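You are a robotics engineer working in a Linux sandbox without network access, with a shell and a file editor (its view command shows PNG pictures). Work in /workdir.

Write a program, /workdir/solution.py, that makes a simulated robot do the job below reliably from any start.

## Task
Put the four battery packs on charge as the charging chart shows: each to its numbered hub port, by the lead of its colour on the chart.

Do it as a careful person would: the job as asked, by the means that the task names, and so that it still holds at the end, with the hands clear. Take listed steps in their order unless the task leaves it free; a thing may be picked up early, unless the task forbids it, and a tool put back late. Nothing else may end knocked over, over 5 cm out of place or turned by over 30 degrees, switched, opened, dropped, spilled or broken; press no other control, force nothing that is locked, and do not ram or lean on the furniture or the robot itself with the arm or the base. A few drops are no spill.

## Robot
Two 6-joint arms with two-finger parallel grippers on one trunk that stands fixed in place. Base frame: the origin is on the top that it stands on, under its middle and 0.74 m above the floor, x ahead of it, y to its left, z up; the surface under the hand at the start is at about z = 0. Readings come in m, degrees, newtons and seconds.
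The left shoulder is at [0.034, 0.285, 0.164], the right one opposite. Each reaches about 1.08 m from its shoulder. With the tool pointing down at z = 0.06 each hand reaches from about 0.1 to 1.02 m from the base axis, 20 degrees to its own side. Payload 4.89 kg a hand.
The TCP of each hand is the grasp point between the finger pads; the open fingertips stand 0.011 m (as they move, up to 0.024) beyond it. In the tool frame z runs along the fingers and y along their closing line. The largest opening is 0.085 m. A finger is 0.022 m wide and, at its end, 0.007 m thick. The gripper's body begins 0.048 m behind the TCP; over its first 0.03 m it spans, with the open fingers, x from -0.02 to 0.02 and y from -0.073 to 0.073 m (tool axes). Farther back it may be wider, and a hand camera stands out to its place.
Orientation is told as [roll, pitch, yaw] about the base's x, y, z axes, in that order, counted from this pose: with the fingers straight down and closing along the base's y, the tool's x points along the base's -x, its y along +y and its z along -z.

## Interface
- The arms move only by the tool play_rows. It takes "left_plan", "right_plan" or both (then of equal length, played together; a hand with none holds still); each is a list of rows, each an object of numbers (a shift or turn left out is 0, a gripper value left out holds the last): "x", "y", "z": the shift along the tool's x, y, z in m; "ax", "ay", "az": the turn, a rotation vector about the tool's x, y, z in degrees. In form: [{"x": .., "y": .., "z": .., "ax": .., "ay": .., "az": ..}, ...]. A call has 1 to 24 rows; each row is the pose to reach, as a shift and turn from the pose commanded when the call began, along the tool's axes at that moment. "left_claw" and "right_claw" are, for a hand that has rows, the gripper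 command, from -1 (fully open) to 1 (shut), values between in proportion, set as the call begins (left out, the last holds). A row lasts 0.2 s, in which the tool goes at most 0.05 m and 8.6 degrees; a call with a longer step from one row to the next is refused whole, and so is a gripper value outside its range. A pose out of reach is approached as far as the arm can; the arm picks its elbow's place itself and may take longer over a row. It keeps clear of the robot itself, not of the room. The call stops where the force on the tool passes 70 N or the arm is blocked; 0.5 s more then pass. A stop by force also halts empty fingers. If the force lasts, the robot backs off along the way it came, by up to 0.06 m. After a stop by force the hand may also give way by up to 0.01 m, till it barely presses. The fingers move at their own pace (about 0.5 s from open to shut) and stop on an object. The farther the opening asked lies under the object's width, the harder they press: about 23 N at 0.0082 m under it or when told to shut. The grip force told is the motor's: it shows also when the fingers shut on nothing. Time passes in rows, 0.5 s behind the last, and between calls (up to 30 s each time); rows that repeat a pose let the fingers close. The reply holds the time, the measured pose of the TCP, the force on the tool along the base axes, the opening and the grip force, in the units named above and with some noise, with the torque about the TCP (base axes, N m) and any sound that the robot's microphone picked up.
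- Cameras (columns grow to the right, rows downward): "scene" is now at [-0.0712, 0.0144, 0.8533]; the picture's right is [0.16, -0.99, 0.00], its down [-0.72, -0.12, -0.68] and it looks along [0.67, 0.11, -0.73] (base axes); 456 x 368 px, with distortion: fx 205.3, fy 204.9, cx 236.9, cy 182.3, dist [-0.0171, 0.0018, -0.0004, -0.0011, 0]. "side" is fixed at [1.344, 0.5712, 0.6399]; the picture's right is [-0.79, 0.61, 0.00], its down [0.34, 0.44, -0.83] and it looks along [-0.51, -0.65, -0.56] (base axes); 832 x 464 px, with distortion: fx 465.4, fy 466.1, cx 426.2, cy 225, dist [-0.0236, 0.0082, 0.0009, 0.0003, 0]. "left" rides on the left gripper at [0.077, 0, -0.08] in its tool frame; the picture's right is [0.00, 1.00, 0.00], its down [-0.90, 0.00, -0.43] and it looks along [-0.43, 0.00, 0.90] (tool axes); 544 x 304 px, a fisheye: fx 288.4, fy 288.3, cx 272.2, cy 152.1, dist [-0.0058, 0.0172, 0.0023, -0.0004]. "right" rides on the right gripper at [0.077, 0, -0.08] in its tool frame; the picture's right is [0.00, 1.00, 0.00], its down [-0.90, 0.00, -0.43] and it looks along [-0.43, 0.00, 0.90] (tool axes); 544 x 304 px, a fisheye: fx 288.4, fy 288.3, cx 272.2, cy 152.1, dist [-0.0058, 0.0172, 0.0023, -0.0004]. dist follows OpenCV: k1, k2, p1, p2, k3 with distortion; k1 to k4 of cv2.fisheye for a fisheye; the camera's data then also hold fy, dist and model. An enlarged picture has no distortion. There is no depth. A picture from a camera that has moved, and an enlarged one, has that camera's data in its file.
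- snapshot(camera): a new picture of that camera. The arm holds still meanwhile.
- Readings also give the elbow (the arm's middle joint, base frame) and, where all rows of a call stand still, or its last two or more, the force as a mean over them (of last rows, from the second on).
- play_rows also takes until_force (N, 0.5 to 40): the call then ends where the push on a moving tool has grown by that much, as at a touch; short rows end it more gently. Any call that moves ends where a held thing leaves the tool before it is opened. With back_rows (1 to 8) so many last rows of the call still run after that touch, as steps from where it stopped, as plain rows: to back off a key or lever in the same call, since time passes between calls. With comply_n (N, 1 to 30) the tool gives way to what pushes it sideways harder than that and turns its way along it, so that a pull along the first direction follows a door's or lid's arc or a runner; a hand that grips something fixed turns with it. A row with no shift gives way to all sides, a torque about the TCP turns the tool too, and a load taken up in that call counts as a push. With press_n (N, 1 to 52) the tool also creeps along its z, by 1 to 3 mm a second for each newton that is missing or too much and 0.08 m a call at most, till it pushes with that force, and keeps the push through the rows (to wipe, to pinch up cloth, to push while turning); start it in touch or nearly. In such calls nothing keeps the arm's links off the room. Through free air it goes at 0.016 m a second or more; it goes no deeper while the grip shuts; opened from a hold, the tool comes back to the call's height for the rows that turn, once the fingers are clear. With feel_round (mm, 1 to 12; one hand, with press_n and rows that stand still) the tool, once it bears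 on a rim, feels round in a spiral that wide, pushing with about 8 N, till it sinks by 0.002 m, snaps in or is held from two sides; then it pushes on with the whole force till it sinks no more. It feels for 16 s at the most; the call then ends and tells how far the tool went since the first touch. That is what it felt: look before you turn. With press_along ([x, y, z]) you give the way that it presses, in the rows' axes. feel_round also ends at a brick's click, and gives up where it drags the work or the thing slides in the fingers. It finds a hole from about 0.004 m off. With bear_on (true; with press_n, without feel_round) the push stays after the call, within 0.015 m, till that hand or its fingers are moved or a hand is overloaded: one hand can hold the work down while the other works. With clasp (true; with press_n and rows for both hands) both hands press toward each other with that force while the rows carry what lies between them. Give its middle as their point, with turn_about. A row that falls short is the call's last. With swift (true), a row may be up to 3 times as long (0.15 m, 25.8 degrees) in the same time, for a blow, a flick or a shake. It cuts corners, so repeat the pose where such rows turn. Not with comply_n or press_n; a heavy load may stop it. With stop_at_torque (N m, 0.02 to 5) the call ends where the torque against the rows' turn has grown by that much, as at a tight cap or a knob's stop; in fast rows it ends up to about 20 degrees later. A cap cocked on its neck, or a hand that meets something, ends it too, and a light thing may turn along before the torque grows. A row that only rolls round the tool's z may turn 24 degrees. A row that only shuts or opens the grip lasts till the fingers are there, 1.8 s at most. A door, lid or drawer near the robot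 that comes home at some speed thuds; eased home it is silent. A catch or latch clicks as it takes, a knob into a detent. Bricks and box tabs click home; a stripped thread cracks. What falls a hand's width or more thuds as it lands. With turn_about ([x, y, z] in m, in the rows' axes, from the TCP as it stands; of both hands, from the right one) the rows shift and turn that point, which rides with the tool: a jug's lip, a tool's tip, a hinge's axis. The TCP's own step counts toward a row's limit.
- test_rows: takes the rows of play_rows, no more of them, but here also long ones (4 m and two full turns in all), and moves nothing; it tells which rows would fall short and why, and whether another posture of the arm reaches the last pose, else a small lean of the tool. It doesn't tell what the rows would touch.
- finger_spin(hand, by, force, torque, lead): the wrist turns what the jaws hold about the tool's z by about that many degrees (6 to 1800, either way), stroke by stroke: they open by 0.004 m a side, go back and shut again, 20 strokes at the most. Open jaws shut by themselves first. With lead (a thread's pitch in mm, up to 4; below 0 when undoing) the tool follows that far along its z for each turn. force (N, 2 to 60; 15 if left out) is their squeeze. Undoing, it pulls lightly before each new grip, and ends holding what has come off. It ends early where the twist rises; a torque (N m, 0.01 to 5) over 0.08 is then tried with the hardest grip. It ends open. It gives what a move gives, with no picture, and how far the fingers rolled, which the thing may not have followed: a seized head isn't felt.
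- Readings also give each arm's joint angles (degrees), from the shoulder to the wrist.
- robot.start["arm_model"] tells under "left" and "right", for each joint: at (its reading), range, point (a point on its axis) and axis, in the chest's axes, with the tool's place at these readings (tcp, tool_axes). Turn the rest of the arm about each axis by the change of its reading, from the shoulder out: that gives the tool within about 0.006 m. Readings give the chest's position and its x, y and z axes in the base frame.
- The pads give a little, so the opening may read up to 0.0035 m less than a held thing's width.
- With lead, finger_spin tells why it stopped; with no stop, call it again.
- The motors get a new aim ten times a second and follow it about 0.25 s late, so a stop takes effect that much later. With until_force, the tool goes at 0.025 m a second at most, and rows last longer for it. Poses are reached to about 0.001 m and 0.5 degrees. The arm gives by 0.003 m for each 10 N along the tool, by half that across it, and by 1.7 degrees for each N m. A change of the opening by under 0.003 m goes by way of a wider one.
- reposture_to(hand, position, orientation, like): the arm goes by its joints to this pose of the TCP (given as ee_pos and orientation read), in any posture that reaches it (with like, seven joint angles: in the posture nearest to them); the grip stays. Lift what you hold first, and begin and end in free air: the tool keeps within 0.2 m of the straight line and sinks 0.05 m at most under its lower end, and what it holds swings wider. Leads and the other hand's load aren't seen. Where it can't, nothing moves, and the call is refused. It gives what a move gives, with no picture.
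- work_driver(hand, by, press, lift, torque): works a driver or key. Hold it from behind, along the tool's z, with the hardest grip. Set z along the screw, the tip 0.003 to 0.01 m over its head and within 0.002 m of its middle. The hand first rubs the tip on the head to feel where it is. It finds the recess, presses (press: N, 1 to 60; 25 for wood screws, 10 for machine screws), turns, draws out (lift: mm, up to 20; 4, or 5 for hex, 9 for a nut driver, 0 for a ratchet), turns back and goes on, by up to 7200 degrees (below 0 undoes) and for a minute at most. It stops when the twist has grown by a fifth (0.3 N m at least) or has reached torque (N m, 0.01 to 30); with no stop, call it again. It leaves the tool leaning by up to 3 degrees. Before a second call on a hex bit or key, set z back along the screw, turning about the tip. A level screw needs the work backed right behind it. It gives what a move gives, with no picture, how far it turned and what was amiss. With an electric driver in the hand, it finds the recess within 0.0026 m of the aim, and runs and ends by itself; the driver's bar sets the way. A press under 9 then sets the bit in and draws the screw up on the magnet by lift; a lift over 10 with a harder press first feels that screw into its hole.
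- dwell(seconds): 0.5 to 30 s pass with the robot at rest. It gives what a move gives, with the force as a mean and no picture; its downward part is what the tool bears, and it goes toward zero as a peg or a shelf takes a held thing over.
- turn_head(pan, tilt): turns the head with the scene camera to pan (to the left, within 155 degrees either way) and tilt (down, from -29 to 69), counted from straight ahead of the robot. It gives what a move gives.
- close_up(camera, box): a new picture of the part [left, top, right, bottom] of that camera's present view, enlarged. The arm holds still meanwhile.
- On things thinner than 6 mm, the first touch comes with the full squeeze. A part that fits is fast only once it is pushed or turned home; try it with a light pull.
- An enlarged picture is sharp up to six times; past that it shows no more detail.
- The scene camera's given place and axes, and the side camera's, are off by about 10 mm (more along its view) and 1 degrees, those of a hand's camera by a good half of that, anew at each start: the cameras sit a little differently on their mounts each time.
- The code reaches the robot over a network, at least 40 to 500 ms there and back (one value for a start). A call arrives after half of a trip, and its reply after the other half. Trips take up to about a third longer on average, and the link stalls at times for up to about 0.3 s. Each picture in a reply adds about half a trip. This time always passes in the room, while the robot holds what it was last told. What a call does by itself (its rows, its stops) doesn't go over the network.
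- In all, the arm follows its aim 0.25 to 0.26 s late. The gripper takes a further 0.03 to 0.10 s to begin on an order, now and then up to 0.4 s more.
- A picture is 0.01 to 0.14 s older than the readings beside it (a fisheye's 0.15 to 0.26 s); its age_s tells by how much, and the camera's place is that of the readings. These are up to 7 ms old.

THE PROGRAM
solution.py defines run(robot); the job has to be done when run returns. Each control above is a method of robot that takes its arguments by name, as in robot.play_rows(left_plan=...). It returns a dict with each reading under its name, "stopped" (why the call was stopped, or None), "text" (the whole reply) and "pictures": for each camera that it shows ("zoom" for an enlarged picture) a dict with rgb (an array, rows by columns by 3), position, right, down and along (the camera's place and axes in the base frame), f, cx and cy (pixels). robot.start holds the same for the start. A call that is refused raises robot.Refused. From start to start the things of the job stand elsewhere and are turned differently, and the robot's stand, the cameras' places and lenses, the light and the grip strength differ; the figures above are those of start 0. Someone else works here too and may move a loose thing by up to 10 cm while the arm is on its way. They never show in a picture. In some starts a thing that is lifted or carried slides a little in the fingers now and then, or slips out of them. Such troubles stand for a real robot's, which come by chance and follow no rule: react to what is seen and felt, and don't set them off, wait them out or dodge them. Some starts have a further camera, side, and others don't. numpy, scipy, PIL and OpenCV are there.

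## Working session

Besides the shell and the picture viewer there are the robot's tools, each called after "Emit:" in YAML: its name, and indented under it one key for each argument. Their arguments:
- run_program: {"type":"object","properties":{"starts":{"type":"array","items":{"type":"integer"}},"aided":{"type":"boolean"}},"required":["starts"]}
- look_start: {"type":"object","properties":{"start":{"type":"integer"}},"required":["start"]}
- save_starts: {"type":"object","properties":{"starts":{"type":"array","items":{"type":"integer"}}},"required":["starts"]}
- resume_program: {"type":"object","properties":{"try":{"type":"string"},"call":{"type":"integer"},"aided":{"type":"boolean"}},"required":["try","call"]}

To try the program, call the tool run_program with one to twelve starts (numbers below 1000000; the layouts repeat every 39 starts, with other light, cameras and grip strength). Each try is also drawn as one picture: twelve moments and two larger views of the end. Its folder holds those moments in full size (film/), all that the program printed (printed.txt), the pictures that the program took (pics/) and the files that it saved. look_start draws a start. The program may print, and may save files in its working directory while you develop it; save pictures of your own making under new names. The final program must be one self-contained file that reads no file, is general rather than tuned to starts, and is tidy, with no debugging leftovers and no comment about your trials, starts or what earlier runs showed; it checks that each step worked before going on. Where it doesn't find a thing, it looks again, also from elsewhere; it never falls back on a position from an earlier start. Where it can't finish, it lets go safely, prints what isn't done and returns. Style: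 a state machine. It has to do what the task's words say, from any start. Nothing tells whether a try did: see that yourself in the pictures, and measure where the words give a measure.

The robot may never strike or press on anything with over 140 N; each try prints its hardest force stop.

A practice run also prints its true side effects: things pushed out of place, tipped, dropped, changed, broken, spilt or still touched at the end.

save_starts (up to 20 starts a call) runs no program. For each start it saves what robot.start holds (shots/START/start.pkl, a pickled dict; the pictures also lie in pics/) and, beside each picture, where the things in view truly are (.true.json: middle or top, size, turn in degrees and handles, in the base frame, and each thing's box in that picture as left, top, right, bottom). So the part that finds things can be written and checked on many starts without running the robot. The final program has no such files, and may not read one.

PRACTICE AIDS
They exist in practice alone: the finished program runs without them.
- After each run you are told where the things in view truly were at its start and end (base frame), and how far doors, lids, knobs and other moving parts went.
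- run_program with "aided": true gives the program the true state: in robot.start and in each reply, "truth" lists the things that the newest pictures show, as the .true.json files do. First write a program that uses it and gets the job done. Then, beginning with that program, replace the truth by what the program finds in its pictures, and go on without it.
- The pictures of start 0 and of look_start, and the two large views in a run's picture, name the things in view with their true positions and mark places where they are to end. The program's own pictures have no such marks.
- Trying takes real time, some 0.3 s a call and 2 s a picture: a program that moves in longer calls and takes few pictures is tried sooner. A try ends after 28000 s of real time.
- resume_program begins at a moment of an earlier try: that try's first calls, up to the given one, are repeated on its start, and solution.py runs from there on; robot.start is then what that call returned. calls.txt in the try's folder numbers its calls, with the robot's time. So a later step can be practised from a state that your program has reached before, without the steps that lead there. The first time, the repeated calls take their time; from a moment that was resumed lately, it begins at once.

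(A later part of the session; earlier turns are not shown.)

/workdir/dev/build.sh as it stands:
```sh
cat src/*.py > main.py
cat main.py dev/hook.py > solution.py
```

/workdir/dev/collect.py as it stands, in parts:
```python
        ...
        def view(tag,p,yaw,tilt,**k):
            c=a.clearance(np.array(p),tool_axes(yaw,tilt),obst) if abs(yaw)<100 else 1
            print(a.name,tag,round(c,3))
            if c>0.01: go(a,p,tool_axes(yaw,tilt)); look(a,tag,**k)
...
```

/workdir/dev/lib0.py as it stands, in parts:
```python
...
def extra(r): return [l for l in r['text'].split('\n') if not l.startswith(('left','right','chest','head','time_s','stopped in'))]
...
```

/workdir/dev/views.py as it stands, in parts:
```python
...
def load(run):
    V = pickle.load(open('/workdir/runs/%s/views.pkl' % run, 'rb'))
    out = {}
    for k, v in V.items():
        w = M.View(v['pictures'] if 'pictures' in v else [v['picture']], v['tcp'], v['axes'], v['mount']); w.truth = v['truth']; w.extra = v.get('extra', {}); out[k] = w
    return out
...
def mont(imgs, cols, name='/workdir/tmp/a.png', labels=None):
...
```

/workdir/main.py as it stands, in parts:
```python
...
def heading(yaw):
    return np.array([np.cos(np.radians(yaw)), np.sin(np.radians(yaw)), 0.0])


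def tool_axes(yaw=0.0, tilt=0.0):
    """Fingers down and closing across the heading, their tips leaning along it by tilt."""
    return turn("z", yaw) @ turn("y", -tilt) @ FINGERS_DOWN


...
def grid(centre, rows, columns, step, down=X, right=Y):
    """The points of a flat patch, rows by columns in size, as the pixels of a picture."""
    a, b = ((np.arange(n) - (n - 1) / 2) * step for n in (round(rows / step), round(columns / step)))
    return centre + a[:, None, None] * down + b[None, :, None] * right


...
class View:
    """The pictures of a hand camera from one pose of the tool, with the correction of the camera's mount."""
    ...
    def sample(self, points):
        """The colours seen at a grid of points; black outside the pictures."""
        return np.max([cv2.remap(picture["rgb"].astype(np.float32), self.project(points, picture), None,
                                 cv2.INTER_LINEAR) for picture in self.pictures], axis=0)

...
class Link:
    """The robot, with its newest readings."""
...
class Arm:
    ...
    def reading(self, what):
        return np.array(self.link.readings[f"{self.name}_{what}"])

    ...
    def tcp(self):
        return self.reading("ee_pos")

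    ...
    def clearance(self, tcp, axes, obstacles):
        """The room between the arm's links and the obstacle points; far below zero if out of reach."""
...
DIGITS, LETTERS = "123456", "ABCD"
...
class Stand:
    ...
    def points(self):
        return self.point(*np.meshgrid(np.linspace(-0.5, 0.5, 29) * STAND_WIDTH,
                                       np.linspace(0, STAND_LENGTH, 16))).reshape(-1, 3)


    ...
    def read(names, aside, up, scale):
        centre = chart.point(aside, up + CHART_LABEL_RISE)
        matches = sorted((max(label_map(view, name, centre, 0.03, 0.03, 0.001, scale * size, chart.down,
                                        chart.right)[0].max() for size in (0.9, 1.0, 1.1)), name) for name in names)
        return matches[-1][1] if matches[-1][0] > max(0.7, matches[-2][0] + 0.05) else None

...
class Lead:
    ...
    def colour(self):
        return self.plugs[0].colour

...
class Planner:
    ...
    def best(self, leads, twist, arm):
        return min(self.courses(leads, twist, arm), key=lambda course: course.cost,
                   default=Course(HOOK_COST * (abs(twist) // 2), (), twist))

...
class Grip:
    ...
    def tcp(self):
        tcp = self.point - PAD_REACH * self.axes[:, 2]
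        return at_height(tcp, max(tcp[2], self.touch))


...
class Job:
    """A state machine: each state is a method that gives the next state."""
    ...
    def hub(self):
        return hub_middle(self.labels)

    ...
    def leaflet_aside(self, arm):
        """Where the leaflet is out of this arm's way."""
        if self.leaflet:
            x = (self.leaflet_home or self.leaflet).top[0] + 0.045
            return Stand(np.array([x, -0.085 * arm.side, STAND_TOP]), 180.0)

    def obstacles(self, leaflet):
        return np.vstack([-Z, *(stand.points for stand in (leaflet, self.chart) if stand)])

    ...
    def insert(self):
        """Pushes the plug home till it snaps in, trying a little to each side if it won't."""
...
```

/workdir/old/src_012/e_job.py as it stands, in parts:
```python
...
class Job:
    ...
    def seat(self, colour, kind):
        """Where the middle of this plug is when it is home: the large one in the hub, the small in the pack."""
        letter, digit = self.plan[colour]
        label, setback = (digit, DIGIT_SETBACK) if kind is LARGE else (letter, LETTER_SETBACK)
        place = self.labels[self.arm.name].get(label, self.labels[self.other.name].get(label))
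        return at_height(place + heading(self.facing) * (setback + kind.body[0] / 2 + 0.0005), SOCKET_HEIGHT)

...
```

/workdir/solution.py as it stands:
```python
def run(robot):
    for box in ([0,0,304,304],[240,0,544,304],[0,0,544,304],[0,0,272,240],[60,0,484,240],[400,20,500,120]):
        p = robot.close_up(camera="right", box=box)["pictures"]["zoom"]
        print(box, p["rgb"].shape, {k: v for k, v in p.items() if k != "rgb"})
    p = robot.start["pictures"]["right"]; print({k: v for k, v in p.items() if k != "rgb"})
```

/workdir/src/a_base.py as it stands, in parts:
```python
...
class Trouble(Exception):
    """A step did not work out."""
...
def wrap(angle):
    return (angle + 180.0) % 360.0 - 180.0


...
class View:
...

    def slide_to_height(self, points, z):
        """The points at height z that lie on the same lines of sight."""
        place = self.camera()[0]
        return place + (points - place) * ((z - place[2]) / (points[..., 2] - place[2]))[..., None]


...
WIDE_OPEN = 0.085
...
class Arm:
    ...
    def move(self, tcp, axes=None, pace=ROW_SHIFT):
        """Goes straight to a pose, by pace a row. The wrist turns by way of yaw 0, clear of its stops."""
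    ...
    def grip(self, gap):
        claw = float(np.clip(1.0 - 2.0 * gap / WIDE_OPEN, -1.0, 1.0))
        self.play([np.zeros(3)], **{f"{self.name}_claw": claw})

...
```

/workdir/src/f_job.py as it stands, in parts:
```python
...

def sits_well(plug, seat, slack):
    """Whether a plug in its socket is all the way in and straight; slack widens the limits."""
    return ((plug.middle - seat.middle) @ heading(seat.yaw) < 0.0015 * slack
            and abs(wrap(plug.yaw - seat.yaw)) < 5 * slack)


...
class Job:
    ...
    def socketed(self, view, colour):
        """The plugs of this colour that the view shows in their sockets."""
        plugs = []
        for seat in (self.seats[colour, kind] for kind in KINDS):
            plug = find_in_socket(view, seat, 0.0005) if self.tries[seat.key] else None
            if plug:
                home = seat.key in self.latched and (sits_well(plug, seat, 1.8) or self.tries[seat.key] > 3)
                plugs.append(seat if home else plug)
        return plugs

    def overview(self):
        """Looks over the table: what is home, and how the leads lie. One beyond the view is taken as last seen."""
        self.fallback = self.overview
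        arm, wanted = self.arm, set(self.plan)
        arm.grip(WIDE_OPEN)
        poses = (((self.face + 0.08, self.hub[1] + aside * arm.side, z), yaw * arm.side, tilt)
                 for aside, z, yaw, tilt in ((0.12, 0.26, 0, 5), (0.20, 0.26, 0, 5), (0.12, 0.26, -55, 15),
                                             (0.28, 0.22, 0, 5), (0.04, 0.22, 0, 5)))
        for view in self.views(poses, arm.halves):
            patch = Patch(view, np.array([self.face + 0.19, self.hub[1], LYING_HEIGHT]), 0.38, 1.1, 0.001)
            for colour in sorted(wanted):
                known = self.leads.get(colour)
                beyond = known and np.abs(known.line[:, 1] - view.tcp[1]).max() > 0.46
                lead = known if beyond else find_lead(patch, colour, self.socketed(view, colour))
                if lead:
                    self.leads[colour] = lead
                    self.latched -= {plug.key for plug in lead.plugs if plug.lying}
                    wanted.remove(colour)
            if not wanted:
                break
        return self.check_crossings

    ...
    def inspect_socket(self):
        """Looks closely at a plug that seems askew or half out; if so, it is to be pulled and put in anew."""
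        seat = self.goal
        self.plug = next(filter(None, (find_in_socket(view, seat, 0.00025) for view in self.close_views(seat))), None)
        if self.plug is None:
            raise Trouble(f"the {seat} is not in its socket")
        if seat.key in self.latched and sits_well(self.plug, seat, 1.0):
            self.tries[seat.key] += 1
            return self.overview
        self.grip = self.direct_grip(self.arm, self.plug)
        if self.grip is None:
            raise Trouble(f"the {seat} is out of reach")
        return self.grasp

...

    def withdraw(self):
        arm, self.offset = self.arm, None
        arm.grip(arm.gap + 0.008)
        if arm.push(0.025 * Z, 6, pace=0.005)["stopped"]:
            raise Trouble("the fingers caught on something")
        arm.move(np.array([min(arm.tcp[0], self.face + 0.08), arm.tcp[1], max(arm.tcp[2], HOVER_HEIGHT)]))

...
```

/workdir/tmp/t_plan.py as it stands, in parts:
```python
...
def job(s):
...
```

```bash
cd /workdir && cat > dev/hook.py <<'EOF'


# ======== practice only ========
import pickle, time, traceback
np.set_printoptions(precision=4, suppress=True, linewidth=200)
_LOG = open('log.txt', 'w'); _KNOWN = {}; _N = [0]; _STATE = ['']; _VIEWS = {}
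def log(*a): print(*a, file=_LOG, flush=True)
_print = print
def print(*a, **k):
    _print(*a, **k)
    if 'file' not in k: log('>>', *a)
_call = Link.call
def call(self, control, **k):
    r = _call(self, control, **k); _N[0] += 1
    for t in r.get('truth', []): _KNOWN[t['name']] = t
    x = [l for l in r['text'].split('\n') if 'heard' in l or 'leant' in l or 'felt' in l or 'feel' in l]
    if x or (r.get('stopped') and 'as much as was asked' not in r['stopped']): log('      !', _N[0], control, (r.get('stopped') or '').split('; the commanded')[0].replace('the force on the tool changed by as much as was asked', 'touch'), x)
    return r
Link.call = call
_look = Arm.look
def look(self, *a):
    v = _look(self, *a)
    tag = '%03d_%s' % (_N[0], _STATE[0])
    _VIEWS[tag] = dict(pictures=v.pictures, tcp=v.tcp, axes=v.axes, mount=v.mount, truth={k: t for k, t in _KNOWN.items()}, extra={})
    return v
Arm.look = look
_push = Arm.push
def push(self, shift, force, **k):
    p = self.tcp; r = _push(self, shift, force, **k)
    log('      push', _N[0], (shift * 1000).round(1), force, 'from', p, 'went', ((self.tcp - p) * 1000).round(1), 'F', self.reading('wrist_force'), bool(r['stopped']), 'gap', self.gap)
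    return r
Arm.push = push
def _nm(p): return p.colour[0] + p.kind.name[0].upper()
def _truth(plug):
    t = _KNOWN.get(str(plug))
    if not t: return ''
    yaw = t['yaw'] - 90; c = np.array(t['centre']) + heading(yaw) * (plug.kind.tip[0] - 0.008) / 2
    return 'true %s yaw %.0f tilt %s z %s' % (c, yaw, t['tilt'], t['foot_top_z'])
_fis = find_in_socket
def find_in_socket(view, seat, step):
    p = _fis(view, seat, step)
    log('      socket', _nm(seat), 'dy %.2f' % (seat.middle[1] - view.tcp[1]), p and '%s yaw %.1f m%.2f' % (((p.middle - seat.middle) * 1000)[:2].round(1), p.yaw, p.match), _truth(seat))
    return p
_up = uppermost
def uppermost(view, point, *c):
    r = _up(view, point, *c); log('      uppermost', _N[0], point, c, r); return r
def _trace(name):
    f = getattr(Job, name)
    def g(self):
        _STATE[0] = name; t0 = time.process_time()
        log('[%d t=%.0f] %s %s' % (_N[0], self.link.readings['time_s'], name, self.arm.name))
        r = f(self)
        if name == 'overview':
            log('      loose', ['%s %.3f %.3f %.0f m%.2f' % (_nm(p), *p.middle[:2], p.yaw, p.match) for l in self.leads.values() for p in l.plugs if not p.home], 'latched', sorted(c[0] + k.name[0].upper() for c, k in self.latched), 'cpu %.1f' % (time.process_time() - t0))
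            if _VIEWS: _VIEWS[max(_VIEWS)]['extra'] = {c: l.line for c, l in self.leads.items()}
        if name == 'choose':
            c = self.planner.best(tuple(self.leads.values()), self.twist, self.arm)
            log('      W', self.twist, 'course %.1f' % c.cost, ' '.join('%s%s%s' % (_nm(s.plug), s.arm.name[0] if s.arm else '?', '(%.1f)' % s.hardship if s.hardship > .3 else '') for s in c.steps), 'W', c.twist, '->', r.__name__, self.plug and _nm(self.plug), self.goal and not self.goal.home and self.goal.middle, 'cpu %.1f' % (time.process_time() - t0))
        if name.startswith('inspect') and r.__name__ == 'grasp':
            g_ = self.grip; log('      %s %s yaw %.1f m%.2f' % (_nm(self.plug), self.plug.middle, self.plug.yaw, self.plug.match), _truth(self.plug), '| grip back %.3f yaw %.0f tilt %d w %.3f raised %.3f draw %.3f' % ((g_.point - self.plug.middle) @ heading(self.plug.yaw), g_.yaw, g_.tilt, g_.width, g_.raised, g_.draw), 'direct' if self.goal.home else 'shift to %s' % self.goal.middle)
        if name == 'grasp': log('      gap', self.arm.gap, self.arm.reading('finger_force'), 'offset', self.offset)
        if name in ('make_room', 'tidy_up', 'look_for_leaflet'): log('      ', self.leaflet)
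        if name == 'survey': log('      ', self.hub, self.facing, self.arm.mount, {k: v[:2] for k, v in self.labels.items() if k in LETTERS})
        return r
    g.__name__ = name; setattr(Job, name, g)
for _n in 'look_for_leaflet survey read_plan assign_sockets make_room overview check_crossings choose inspect inspect_socket grasp pull_out lift carry insert release lay_down recover tidy_up'.split():
    if hasattr(Job, _n): _trace(_n)
def run(robot):
    try: Job(robot).run()
    except Exception: log(traceback.format_exc()); raise
    finally: pickle.dump(_VIEWS, open('views.pkl', 'wb'))
EOF
cat > dev/brief.py <<'EOF'
"""brief.py BATCH: one line a try, with troubles."""
import sys, glob, re
for d in sorted(glob.glob('/workdir/runs/%s*' % sys.argv[1]), key=lambda d: int(d.split('start')[-1])):
    L = open(d + '/log.txt').read().split('\n'); out = []; last = ''
    for l in L:
        if l.startswith('['): last = l
        if l.startswith('[') and 'make_room' in l: out.append('|' + l.split()[-1][0])
        m = re.match(r'\s+(\w\w) \[.*grip back (\S+) .* raised (\S+) draw (\S+) (direct|shift)', l)
        if m: out.append(m[1] + ('' if m[5] == 'direct' else '>') + ('~' if float(m[4]) else '') + ('^' if float(m[3]) > .002 else '') + ('c' if float(m[3]) == 0 else ''))
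        m = re.match(r'\s+W (-?\d+) course', l)
        if m and m[1] != '0': out.append('W' + m[1])
        if l.startswith('[') and 'inspect_socket' in l: out.append('SOCK')
        if l.startswith('>>') and 'chart:' not in l: out.append('\n      ' + last.split(']')[0] + '] ' + l[3:150] + '\n     ')
        if 'heard' in l and 'snap' not in l or 'leant' in l or 'Traceback' in l: out.append('\n      ' + l.strip()[:150] + '\n     ')
    print(d.split('/')[-1], ' '.join(out).rstrip())
EOF
cat > dev/film.py <<'EOF'
"""film.py RUN [RUN..]: the overviews from above, with the traced lines. LAST=1: only the last of each run."""
import os; from views import *
from main import *
ims = []; lab = []
for run in sys.argv[1:]:
    V = load(run); ks = [k for k in V if 'overview' in k]
    lo, hi = map(int, os.environ.get('R', '0,9999').split(','))
    ks = [k for k in ks if lo <= int(k.split('_')[0]) <= hi]
    for k in ks[-1:] if os.environ.get('LAST') else ks:
        v = V[k]; P = grid(np.array([.895, -.04, .0045]), .37, 1.0, .001); im = np.ascontiguousarray(v.sample(P).astype(np.uint8))
        for c, line in v.extra.items():
            for p in np.int32(((line - P[0, 0]) / .001)[:, 1::-1]): cv2.circle(im, tuple(map(int, p)), 1, (0, 0, 0), -1)
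        s = float(os.environ.get('S', .6)); ims.append(cv2.resize(im, None, fx=s, fy=s, interpolation=cv2.INTER_AREA)); lab.append(run[4:] + ' ' + k[:4])
mont(ims, int(os.environ.get('C', 3)), labels=lab)
EOF
cat tmp/p0.txt tmp/p1.txt | sort -n
```

```text
0 W+0 gL gS bL rL rS | yL bS yS W+0 8s
1 W+0 gL bL rL rS gS | yL bS yS W+0 8s
2 W+0 gL rL rS gS | bS yL yS bL W+0 10s
3 W+0 gL bL gS rL rS | yL bS yS W+0 8s
4 W+1 bL> bL gL rL | yS yL bS | gS rS W+0 23s
4 W-1 bL> rS gS bL rL gL | yS yL bS W+0 30s
5 W+0 gL rL bL gS rS | yL bS yS W+0 9s
6 W+0 gL rL gS rS | bL yL yS bS W+0 11s
7 W+0 gL rL bL gS rS | yL bS yS W+0 7s
8 W+1 bS> gL rL gS bL>(3.0) rS bL | yS yL bS W+0 123s
8 W-1 bS> bL gL rL gS rS | yL bS yS W+0 32s
9 W+0 | bS | bL gL rL> gS rL rS | yL yS W+0 82s
10 W+0 | yS bS | bL gL rL gS rS | yL W+0 11s
11 W+0 gL bL rL gS rS | yS yL bS W+0 10s
12 W+1 rS> gS gL bS> bL rL rS | bS yL yS W+0 72s
12 W-1 | bS | bL gL rL rS gS | yL yS W+0 14s
13 W+0 rS> gL gS rL rS bL | yL> yS bS yL W+0 48s
14 W+1 gL> rS | yS yL bS | bL gL rL gS W+0 71s
14 W-1 rS gL | yS yL bS | bL rL gS W+0 8s
15 W+0 gL bL rL gS rS | yS yL bS W+0 10s
16 W+0 gL bL rL rS gS | yL yS bS W+0 8s
17 W+0 gL bL rL gS rS | yL bS yS W+0 13s
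18 W+1 gL> bL gL rL rS gS | yL yS bS W+0 46s
18 W-1 gL> bS> bL gL rL rS gS | yL bS yS W+0 48s
19 W+1 gL bL rL rS gS | yL yS bS W+0 12s
19 W-1 | bS | bL gL rL rS gS | yL yS W+0 17s
20 W+0 gL bL rL gS rS | bS yL yS W+0 8s
21 W+0 gL bL rL gS rS | yL bS yS W+0 9s
22 W+0 bL> gL rL bL gS rS | yL yS bS W+0 23s
23 W+0 gS bL gL rL rS | yL bS yS W+0 9s
24 W+0 rL> bL> gL gS rL rS | bS yS yL bL W+0 48s
25 W+0 gL rL bL rS gS | yL yS bS W+0 8s
27 W+1 gL(1.8) bL rL rS gS | yL bS yS W+0 25s
27 W-1 bL | bS | gL rL rS gS | yL yS W+0 14s
29 W+0 gL bL rL rS gS | yL bS yS W+0 9s
31 W+0 gL gS rL rS | bS(1.8) | bL | yL yS W+0 26s
33 W+0 gS bL gL rL rS | bS yL yS W+0 10s
35 W+0 gS | yL bS yS | bL rL rS gL W+0 12s
37 W+0 gL rL gS rS | bL bS yL yS W+0 11s
```

```bash
cd /workdir && cat tmp/p0.txt tmp/p1.txt | sort -n | awk '$1>=26 && $1%2==0'
sh dev/build.sh; python -m pyflakes main.py 2>/dev/null; python -c "import main"
```

```text
26 W+0 gL rL bL gS rS | yL yS bS W+0 9s
28 W+0 gL gS bL rL rS | yL bS yS W+0 9s
30 W+0 rS gL rL gS bL | yL yS bS W+0 8s
32 W+0 gL rL rS gS bL | yL bS yS W+0 10s
34 W+0 gL rL bL gS rS | yL bS yS W+0 7s
36 W+0 rS gL bL rL gS | bS yL yS W+0 7s
38 W+0 gL bL> bL rL rS gS | bS yL yS W+0 32s
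```

Emit:
run_program:
  starts: [4,8]
  aided: true

```text
start 4: the program ran to its end; ended at 788 s after 464 calls; force stops 0; side effects: none; picture: runs/015_start4/film.png
truly, at the start (base frame, m): green lead middle [0.941, -0.096, 0.002]; large green plug middle [0.813, -0.096, 0.005], turned 127.0 degrees; small green plug middle [0.855, -0.214, 0.004], turned 117.0 degrees; red lead middle [0.96, -0.363, 0.002]; large red plug middle [0.865, -0.263, 0.005], turned 70.0 degrees; small red plug middle [0.823, -0.379, 0.004], turned 70.0 degrees; yellow lead middle [0.899, 0.345, 0.002]; large yellow plug middle [0.798, 0.251, 0.005], turned 106.0 degrees; small yellow plug middle [0.763, 0.37, 0.004], turned 106.0 degrees; blue lead middle [0.975, 0.041, 0.003]; large blue plug middle [0.905, -0.095, 0.005], turned 132.0 degrees; small blue plug middle [0.839, 0.045, 0.004], turned 117.0 degrees; battery pack middle [0.66, 0.26, 0.028], turned 90.0 degrees; battery pack middle [0.66, 0.15, 0.028], turned 90.0 degrees; charging chart middle [0.47, -0.086, 0.133], turned 91.0 degrees; battery pack middle [0.66, -0.25, 0.028], turned 90.0 degrees
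truly, at the end (base frame, m): green lead middle [0.851, -0.217, 0.014]; large green plug middle [0.744, -0.104, 0.028], turned 90.0 degrees; small green plug middle [0.744, -0.36, 0.028], turned 90.0 degrees; red lead middle [0.854, -0.167, 0.014]; large red plug middle [0.744, -0.032, 0.028], turned 90.0 degrees; small red plug middle [0.744, -0.25, 0.028], turned 90.0 degrees; yellow lead middle [0.835, 0.062, 0.017]; large yellow plug middle [0.744, -0.068, 0.028], turned 90.0 degrees; small yellow plug middle [0.744, 0.15, 0.028], turned 90.0 degrees; blue lead middle [0.834, 0.105, 0.016]; large blue plug middle [0.744, 0.04, 0.028], turned 90.0 degrees; small blue plug middle [0.744, 0.26, 0.028], turned 90.0 degrees; charging chart middle [0.47, -0.086, 0.133], turned 91.0 degrees; battery pack middle [0.659, -0.25, 0.028], turned 90.0 degrees; battery pack middle [0.66, 0.26, 0.028], turned 90.0 degrees; battery pack middle [0.659, -0.36, 0.028], turned 90.0 degrees
truly, parts that move: brown snack box left back ear turns from 90 (shut) to 0 (open) degrees: 0 at the start, 0 to 0 on the way, 0 at the end; brown snack box left side turns from 90 (shut) to 0 (open) degrees: 0 at the start, 0 to 0 on the way, 0 at the end
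chart: pack A by the green lead to port 2, pack B by the red lead to port 4, pack C by the yellow lead to port 3, pack D by the blue lead to port 6
all packs are on charge as the chart shows

start 8: the program ran to its end; ended at 811 s after 512 calls; force stops 0; side effects: none; picture: runs/015_start8/film.png
truly, at the start (base frame, m): green lead middle [0.995, -0.171, 0.003]; large green plug middle [0.872, -0.108, 0.005], turned 89.0 degrees; small green plug middle [0.871, -0.232, 0.004], turned 89.0 degrees; red lead middle [1.038, -0.368, 0.0]; large red plug middle [0.921, -0.296, 0.005], turned 85.0 degrees; small red plug middle [0.911, -0.42, 0.004], turned 85.0 degrees; yellow lead middle [0.903, 0.249, 0.002]; large yellow plug middle [0.782, 0.181, 0.005], turned 93.0 degrees; small yellow plug middle [0.777, 0.305, 0.004], turned 93.0 degrees; blue lead middle [1.003, -0.116, 0.002]; large blue plug middle [0.876, -0.172, 0.005], turned 87.0 degrees; small blue plug middle [0.884, -0.048, 0.004], turned 87.0 degrees; charging chart middle [0.476, -0.087, 0.133], turned 90.0 degrees; battery pack middle [0.66, 0.21, 0.028], turned 90.0 degrees; battery pack middle [0.66, 0.1, 0.028], turned 90.0 degrees; battery pack middle [0.66, -0.3, 0.028], turned 90.0 degrees
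truly, at the end (base frame, m): green lead middle [0.854, -0.281, 0.012]; large green plug middle [0.744, -0.154, 0.028], turned 90.0 degrees; small green plug middle [0.744, -0.41, 0.028], turned 90.0 degrees; red lead middle [0.851, -0.164, 0.013]; large red plug middle [0.744, -0.082, 0.028], turned 90.0 degrees; small red plug middle [0.744, -0.3, 0.028], turned 90.0 degrees; yellow lead middle [0.827, -0.017, 0.018]; large yellow plug middle [0.744, -0.118, 0.027], turned 90.0 degrees; small yellow plug middle [0.744, 0.099, 0.028], turned 90.0 degrees; blue lead middle [0.834, 0.054, 0.013]; large blue plug middle [0.744, -0.01, 0.028], turned 90.0 degrees; small blue plug middle [0.744, 0.21, 0.028], turned 90.0 degrees; charging chart middle [0.476, -0.087, 0.133], turned 90.0 degrees; battery pack middle [0.66, -0.3, 0.028], turned 90.0 degrees; battery pack middle [0.66, 0.21, 0.028], turned 90.0 degrees; battery pack middle [0.659, -0.41, 0.028], turned 90.0 degrees
truly, parts that move: brown snack box left back ear turns from 90 (shut) to 0 (open) degrees: 0 at the start, 0 to 0 on the way, 0 at the end; brown snack box left side turns from 90 (shut) to 0 (open) degrees: 0 at the start, 0 to 0 on the way, 0 at the end; brown snack box left front ear turns from 90 (shut) to 0 (open) degrees: -0 at the start, -0 to -0 on the way, -0 at the end
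chart: pack A by the green lead to port 2, pack B by the red lead to port 4, pack C by the yellow lead to port 3, pack D by the blue lead to port 6
all packs are on charge as the chart shows
```

```bash
cd /workdir; python dev/brief.py 015; grep -E "course|uppermost|grip back" runs/015_start8/log.txt | cut -c1-230; grep socket runs/015_start8/log.txt | tail -16 | cut -c1-130; python dev/film.py 015_start4 015_start8
```

```text
015_start4 |r bL> rS gS gL |l yS yL> 
      ! 300 play_rows  ['heard: thud']
      bS bL yL |r rL 
      [445 t=750] all packs are on charge as the chart shows
015_start8 |r bS> gL rL gS bL rS |l yS yL bS~ 
      [493 t=776] all packs are on charge as the chart shows
      uppermost 106 [ 1.069  -0.1514  0.0045] ('green', 'blue') 1
      W 1.0 course 6.6 gLr rLr gSr bLr(2.7) rSr bSr(3.3) W 0.0 -> inspect bS [0.84   0.0126 0.0045] cpu 35.3
      bS [ 0.8828 -0.0474  0.0045] yaw -2.4 m0.92 true [ 0.8835 -0.048   0.004 ] yaw -3 tilt 90 z [0.0, 0.009] | grip back 0.004 yaw -2 tilt 10 w 0.013 raised 0.001 draw 0.000 shift to [0.84   0.0126 0.0045]
      uppermost 147 [ 1.0507 -0.1141  0.0045] ('green', 'blue') 1
      W 1.0 course 4.4 gLr rLr gSr bLr(2.8) rSr bSl W 0.0 -> inspect gL False cpu 14.5
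      gL [ 0.8729 -0.1072  0.0045] yaw -0.4 m0.92 true [ 0.8727 -0.108   0.005 ] yaw -1 tilt 90 z [0.0, 0.009] | grip back 0.006 yaw -0 tilt 10 w 0.016 raised 0.001 draw 0.000 direct
      uppermost 195 [ 1.0116 -0.1533  0.0045] ('green', 'blue') 1
      W 1.0 course 3.9 rLr gSr bLr(2.4) rSr bSl W 0.0 -> inspect rL False cpu 11.6
      rL [ 0.9209 -0.296   0.0045] yaw -4.4 m0.93 true [ 0.9217 -0.2961  0.005 ] yaw -5 tilt 90 z [0.0, 0.009] | grip back 0.006 yaw -4 tilt 10 w 0.016 raised 0.001 draw 0.000 direct
      uppermost 240 [ 1.0109 -0.1538  0.0045] ('green', 'blue') 1
      W 1.0 course 3.6 gSr bLr(2.0) rSr bSl W 0.0 -> inspect gS False cpu 6.0
      gS [ 0.8701 -0.2315  0.0045] yaw -0.7 m0.92 true [ 0.8705 -0.232   0.004 ] yaw -1 tilt 90 z [0.0, 0.009] | grip back 0.004 yaw -1 tilt 10 w 0.013 raised 0.001 draw 0.000 direct
      W 0 course 3.8 bLr(3.0) rSr bSl W 0 -> inspect bL False cpu 6.2
      bL [ 0.8757 -0.1717  0.0045] yaw -3.3 m0.93 true [ 0.8757 -0.1721  0.005 ] yaw -4 tilt 90 z [0.0, 0.009] | grip back 0.006 yaw -3 tilt 10 w 0.016 raised 0.001 draw 0.000 direct
      W 0 course 1.1 rSr bSl W 0 -> inspect rS False cpu 0.2
      rS [ 0.902  -0.3763  0.0045] yaw 80.8 m0.88 true [ 0.9019 -0.3755  0.004 ] yaw 81 tilt 90 z [0.0, 0.009] | grip back 0.004 yaw 81 tilt 10 w 0.013 raised 0.001 draw 0.000 direct
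      W 0 course 0.4 bSl W 0 -> make_room None False cpu 0.1
      W 0 course 1.3 ySl yLl bSl W 0 -> inspect yS False cpu 0.6
      yS [0.7752 0.3051 0.0045] yaw 2.7 m0.92 true [0.7765 0.305  0.004 ] yaw 3 tilt 90 z [0.0, 0.009] | grip back 0.004 yaw 3 tilt 10 w 0.013 raised 0.001 draw 0.000 direct
      W 0 course 3.8 yLl(1.6) bSl(0.5) W 0 -> inspect yL False cpu 3.7
      yL [0.7827 0.1761 0.0045] yaw -30.9 m0.91 true [0.7826 0.1756 0.005 ] yaw -31 tilt 90 z [0.0, 0.009] | grip back 0.006 yaw -31 tilt 10 w 0.016 raised 0.001 draw 0.000 direct
      W 0 course 6.2 bSl(6.0) W 0 -> inspect bS False cpu 2.5
      bS [0.8379 0.0155 0.0045] yaw -6.4 m0.92 true [0.8385 0.0151 0.004 ] yaw -7 tilt 90 z [0.0, 0.009] | grip back 0.004 yaw -6 tilt 10 w 0.013 raised 0.001 draw 0.013 direct
      W 0 course 0.0  W 0 -> tidy_up bS False cpu 0.0
      socket bL dy -0.03 [ 0.8 -0. ] yaw 0.0 m0.89 true [ 0.7448 -0.01    0.028 ] yaw 0 tilt 90 z [0.023, 0.033]
      socket bS dy 0.19 None true [0.8385 0.0151 0.004 ] yaw -7 tilt 90 z [0.0, 0.009]
      socket gL dy -0.17 [-2.3  0.3] yaw -0.2 m0.74 true [ 0.7448 -0.154   0.028 ] yaw 0 tilt 90 z [0.023, 0.033]
      socket gS dy -0.43 None true [ 0.7435 -0.41    0.028 ] yaw 0 tilt 90 z [0.023, 0.032]
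      socket rL dy -0.10 [0.9 0.3] yaw 0.1 m0.78 true [ 0.7448 -0.082   0.028 ] yaw 0 tilt 90 z [0.023, 0.033]
      socket rS dy -0.32 [0.2 0.2] yaw -0.1 m0.82 true [ 0.7435 -0.3     0.028 ] yaw 0 tilt 90 z [0.024, 0.032]
      socket yL dy -0.14 [ 1.9 -1.1] yaw 1.5 m0.81 true [ 0.7448 -0.118   0.027 ] yaw 0 tilt 93 z [0.021, 0.033]
      socket yS dy 0.08 [-0.3 -1. ] yaw -0.1 m0.91 true [0.7435 0.099  0.028 ] yaw 0 tilt 90 z [0.024, 0.032]
      socket bL dy -0.03 [1.2 0.2] yaw -0.3 m0.90 true [ 0.7448 -0.01    0.028 ] yaw 0 tilt 90 z [0.023, 0.033]
      socket bS dy 0.19 [-0.4  0.2] yaw 1.2 m0.85 true [0.7435 0.21   0.028 ] yaw 0 tilt 90 z [0.024, 0.033]
      socket gL dy -0.17 [1.7 0.4] yaw -0.1 m0.76 true [ 0.7448 -0.154   0.028 ] yaw 0 tilt 90 z [0.023, 0.033]
      socket gS dy -0.43 None true [ 0.7435 -0.41    0.028 ] yaw 0 tilt 90 z [0.023, 0.032]
      socket rL dy -0.10 [0.9 0.9] yaw -0.5 m0.78 true [ 0.7448 -0.082   0.028 ] yaw 0 tilt 90 z [0.023, 0.033]
      socket rS dy -0.32 [0.  0.3] yaw -0.1 m0.82 true [ 0.7435 -0.3     0.028 ] yaw 0 tilt 90 z [0.024, 0.032]
      socket yL dy -0.14 [2.  0.5] yaw 6.7 m0.79 true [ 0.7448 -0.118   0.027 ] yaw 0 tilt 93 z [0.021, 0.033]
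      socket yS dy 0.08 [ 0.1 -0.8] yaw 0.2 m0.93 true [0.7435 0.099  0.028 ] yaw 0 tilt 90 z [0.023, 0.033]
```

View /workdir/tmp/a.png

```text
read_image /workdir/tmp/a.png failed: ret.returncode=1, ret.stderr=b'convert: the picture is 1800x5328 pixels; each side may be at most 4096\n'
```

```bash
cd /workdir && R=80,135 python dev/film.py 015_start8 && cp tmp/a.png tmp/b.png; grep -n -B14 -A8 thud runs/015_start4/log.txt | cut -c1-250; python - <<'EOF'
import sys; sys.path.insert(0,'/workdir/dev')
from views import *
for r in ('015_start4','015_start8'):
    V=load(r); print([(k[:3], *np.round(v.tcp[1:],2).tolist()) for k,v in V.items() if 'overview' in k][::2])
EOF
```

```text
127-[284 t=510] check_crossings left
128-[284 t=510] choose left
129-      W 0 course 6.4 bSl bLl yLl(4.3) rLr W 0 -> inspect yL [0.81   0.2995 0.0045] cpu 4.5
130-[284 t=510] inspect left
131-      yL [0.7971 0.2393 0.0045] yaw -50.8 m0.91 true [0.7975 0.2384 0.005 ] yaw -50 tilt 90 z [0.0, 0.009] | grip back 0.006 yaw -51 tilt 0 w 0.016 raised 0.001 draw 0.000 shift to [0.81   0.2993 0.0045]
132-[287 t=518] grasp left
133-      push 291 [ -0.  -0. -20.] 3 from [0.801  0.2342 0.0415] went [  1.4  -0.2 -17.6] F [0.6 0.5 0.6] True gap 0.0254
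134-      gap 0.016 37.2 offset [-0.0075  0.     -0.0204]
135-[293 t=532] lift left
136-[295 t=534] carry left
137-[296 t=536] lay_down left
138-      push 297 [ -0.   -0.  -40.4] 3 from [0.8185 0.2996 0.0602] went [ -0.1  -0.5 -35.3] F [-1.  -0.5  1.2] True gap 0.016
139-[297 t=540] release left
140-      push 299 [ 0.  0. 25.] 6 from [0.8184 0.2991 0.0249] went [-0.3  1.  24.6] F [ 0.2  0.3 -0.4] False gap 0.0239
141:      ! 300 play_rows  ['heard: thud']
142-[300 t=544] overview left
143-      socket bL dy -0.03 None true [ 0.8407 -0.005   0.005 ] yaw 0 tilt 90 z [0.0, 0.009]
144-      socket gL dy -0.17 [ 0.2 -0.6] yaw 0.1 m0.84 true [ 0.7448 -0.104   0.028 ] yaw 0 tilt 90 z [0.023, 0.033]
145-      socket gS dy -0.43 None true [ 0.7435 -0.36    0.028 ] yaw 0 tilt 90 z [0.024, 0.032]
146-      socket rS dy -0.32 [-0.4 -0.2] yaw -1.2 m0.84 true [ 0.7435 -0.25    0.028 ] yaw 0 tilt 90 z [0.024, 0.032]
147-      socket yL dy -0.14 None true [0.7894 0.2954 0.005 ] yaw -56 tilt 90 z [0.0, 0.009]
148-      socket yS dy 0.08 [0.3 0.1] yaw -0.1 m0.92 true [0.7435 0.15   0.028 ] yaw 0 tilt 90 z [0.024, 0.032]
149-      loose ['bL 0.841 -0.005 -0 m0.91', 'bS 0.839 0.045 28 m0.89', 'rL 0.866 -0.260 -8 m0.87', 'yL 0.790 0.295 -56 m0.89'] latched ['gL', 'gS', 'rS', 'yS'] cpu 1.9
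[('087', -0.17, 0.26), ('095', -0.17, 0.26), ('103', -0.09, 0.22), ('132', -0.25, 0.26), ('140', -0.33, 0.22), ('171', -0.17, 0.26), ('201', -0.17, 0.26), ('253', 0.07, 0.26), ('280', 0.07, 0.26), ('305', 0.07, 0.26), ('335', 0.07, 0.26), ('366', 0.07, 0.26), ('394', 0.07, 0.26), ('423', -0.17, 0.26)]
[('087', -0.22, 0.26), ('095', -0.22, 0.26), ('103', -0.14, 0.22), ('132', -0.3, 0.26), ('140', -0.38, 0.22), ('176', -0.22, 0.26), ('184', -0.22, 0.26), ('192', -0.14, 0.22), ('225', -0.3, 0.26), ('233', -0.38, 0.22), ('264', -0.22, 0.26), ('272', -0.22, 0.26), ('280', -0.14, 0.22), ('307', -0.3, 0.26), ('315', -0.38, 0.22), ('345', -0.22, 0.26), ('353', -0.22, 0.26), ('361', -0.14, 0.22), ('390', 0.1, 0.26), ('419', 0.1, 0.26), ('461', 0.1, 0.26), ('493', 0.1, 0.26)]
```

View /workdir/tmp/b.png

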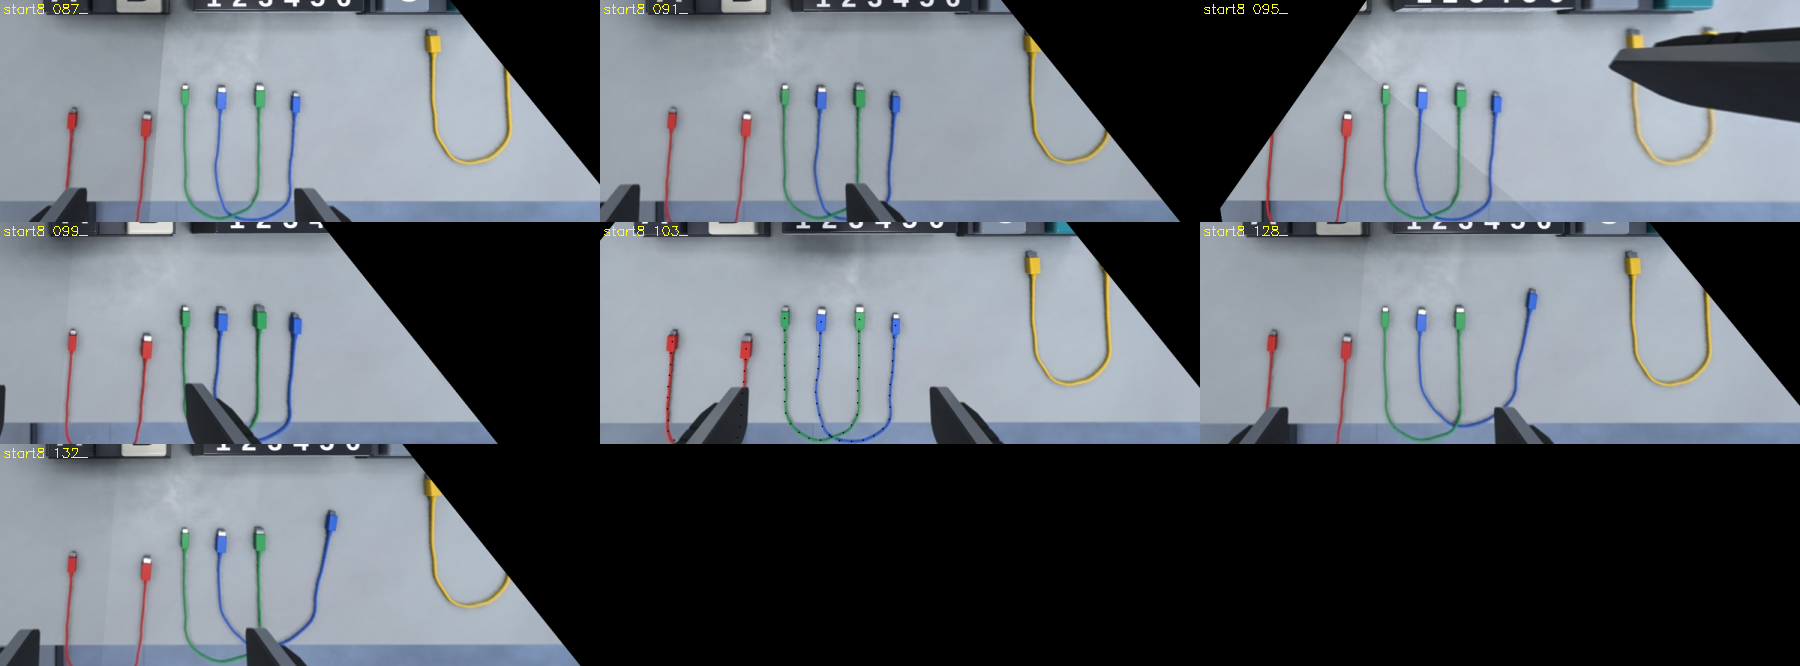

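```bash
cd /workdir && cat > tmp/t3.py <<'EOF'
import sys; sys.path.insert(0,'/workdir/tmp')
from t_plan import *
V = load('015_start8'); v0 = V['087_overview']
ims = []; lab = []
for aside, z, yaw, tilt in ((.12,.26,0,5),(.04,.28,-20,5),(.06,.3,-25,5),(.02,.24,-20,8),(.08,.3,-30,0),(.0,.26,-15,5)):
    out = []
    for s in (8, 4, 13, 24, 0, 21, 36, 17):
        j = job(s)
        out.append(''.join('%5.0f' % (1000 * a.clearance(np.array([.81, j.hub[1] + aside * a.side, z]), tool_axes(yaw * a.side, tilt), j.obstacles(j.leaflet_aside(a)))) for a in (j.arm, j.other)) + '(%.2f)' % j.hub[1])
    print((aside, z, yaw, tilt), *out)
    v = View(v0.pictures, np.array([.81, -aside, z]), tool_axes(-yaw, tilt), v0.mount)
    pics = [dict(p, rgb=np.where(p['rgb'].max(-1, keepdims=True) < 70, 60, 200).repeat(3, -1).astype(np.uint8)) for p in v.pictures]; v.pictures = pics
    P = grid(np.array([.92, 0, .0045]), .38, 1.1, .002); im = np.ascontiguousarray(v.sample(P).astype(np.uint8))
    for y in (-.42, .42): cv2.line(im, (int((y + .55) / .002), 0), (int((y + .55) / .002), 150), (255, 0, 0))
    ims.append(im); lab.append(str((aside, z, yaw, tilt)))
mont(ims, 3, labels=lab)
EOF
python tmp/t3.py
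```

```text
(0.12, 0.26, 0, 5)   137   78(-0.10)   134  104(-0.05)   134  105(-0.05)   134  104(-0.05)   134  104(-0.05)   105  134(0.05)   134  104(-0.05)   134  104(-0.05)
(0.04, 0.28, -20, 5)   128-1000(-0.10)   112   47(-0.05)   113   47(-0.05)   112   47(-0.05)   113   46(-0.05)    47  113(0.05)   112   45(-0.05)   113   47(-0.05)
(0.06, 0.3, -25, 5)   132-1000(-0.10)   117   57(-0.05)   118   57(-0.05)   117   57(-0.05)   118   57(-0.05)    58  118(0.05)   117   57(-0.05)   118   57(-0.05)
(0.02, 0.24, -20, 8)   131   -0(-0.10)   117   67(-0.05)   117   67(-0.05)   117   67(-0.05)   117   67(-0.05)    67  117(0.05)   117   67(-0.05)   117   67(-0.05)
(0.08, 0.3, -30, 0)   122-1000(-0.10)   106-1000(-0.05)   106-1000(-0.05)   106-1000(-0.05)   106-1000(-0.05) -1000  105(0.05)   105-1000(-0.05)   106-1000(-0.05)
(0.0, 0.26, -15, 5)   117-1000(-0.10)    97-1000(-0.05)    97-1000(-0.05)    97-1000(-0.05)    98-1000(-0.05) -1000   97(0.05)    97-1000(-0.05)    97-1000(-0.05)
```

View /workdir/tmp/a.png

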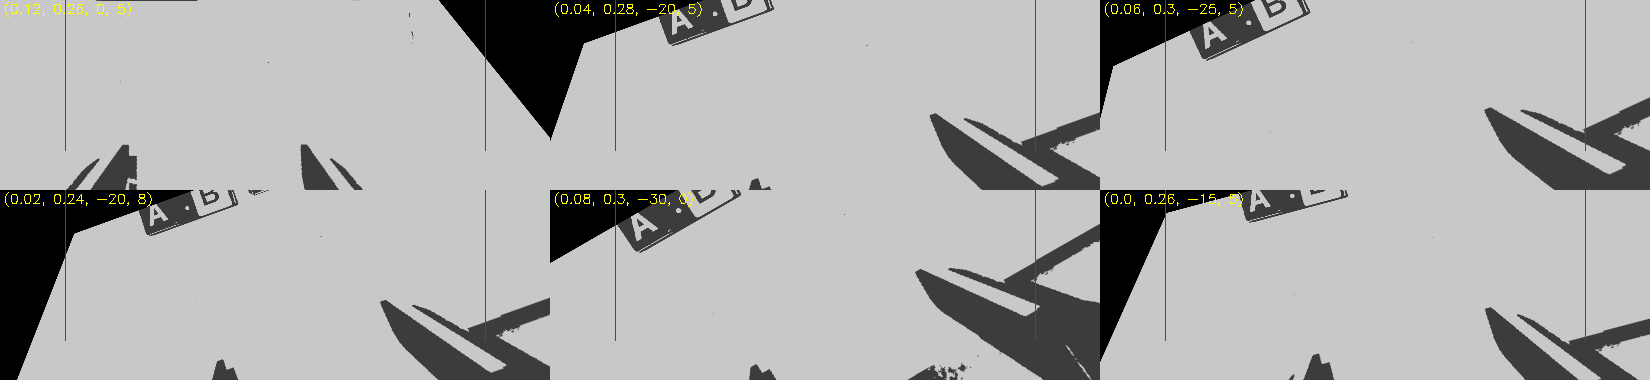

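```bash
cd /workdir && python - <<'EOF'
p='/workdir/src/a_base.py'; s=open(p).read()
s=s.replace('''    def slide_to_height(self''','''    def shows(self, points):
        return bool(self.sample(points.reshape(1, -1, 3)).max(axis=-1).all())

    def slide_to_height(self''')
open(p,'w').write(s)
p='/workdir/src/f_job.py'; s=open(p).read()
s=s.replace("arm, wanted = self.arm, set(self.plan)","arm, wanted = self.arm, set(self.leads if self.leads and not self.idle_swaps else self.plan)")
s=s.replace('''((0.12, 0.26, 0, 5), (0.20, 0.26, 0, 5), (0.12, 0.26, -55, 15),
                                             (0.28, 0.22, 0, 5), (0.04, 0.22, 0, 5)))''','''((0.12, 0.26, 0, 5), (0.04, 0.27, -17, 8), (0.26, 0.22, 0, 5),
                                             (0.08, 0.2, 0, 5)))''')
s=s.replace('''                beyond = known and np.abs(known.line[:, 1] - view.tcp[1]).max() > 0.46
''','''                beyond = known and not view.shows(np.array([plug.middle + 0.025 * aside * Y for plug in known.plugs
                                                            for aside in (-1, 1)]))
''')
s=s.replace('''def sits_well(plug, seat, slack):
    """Whether a plug in its socket is all the way in and straight; slack widens the limits."""
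    return ((plug.middle - seat.middle) @ heading(seat.yaw) < 0.0015 * slack
            and abs(wrap(plug.yaw - seat.yaw)) < 5 * slack)
''','''def sits_well(plug, seat, most_out, most_skew):
    return (plug.middle - seat.middle) @ heading(seat.yaw) < most_out and abs(wrap(plug.yaw - seat.yaw)) < most_skew
''').replace("sits_well(plug, seat, 1.8)","sits_well(plug, seat, 0.004, 8)").replace("sits_well(self.plug, seat, 1.0)","sits_well(self.plug, seat, 0.002, 5)")
s=s.replace('''        if arm.push(0.025 * Z, 6, pace=0.005)["stopped"]:
            raise Trouble("the fingers caught on something")
''','''        if arm.push(0.016 * Z, 6, pace=0.004)["stopped"]:
            raise Trouble("the fingers caught on something")
        arm.grip(WIDE_OPEN)
        arm.move(arm.tcp + 0.015 * Z)
''')
s=s.replace('''    def withdraw(self):
''','''    def withdraw(self):
        """Lets go, and opens wide as soon as the fingertips are above the other plugs."""
''')
open(p,'w').write(s)
EOF
sh dev/build.sh; python -c "import main"
```

```text
(no output)
```

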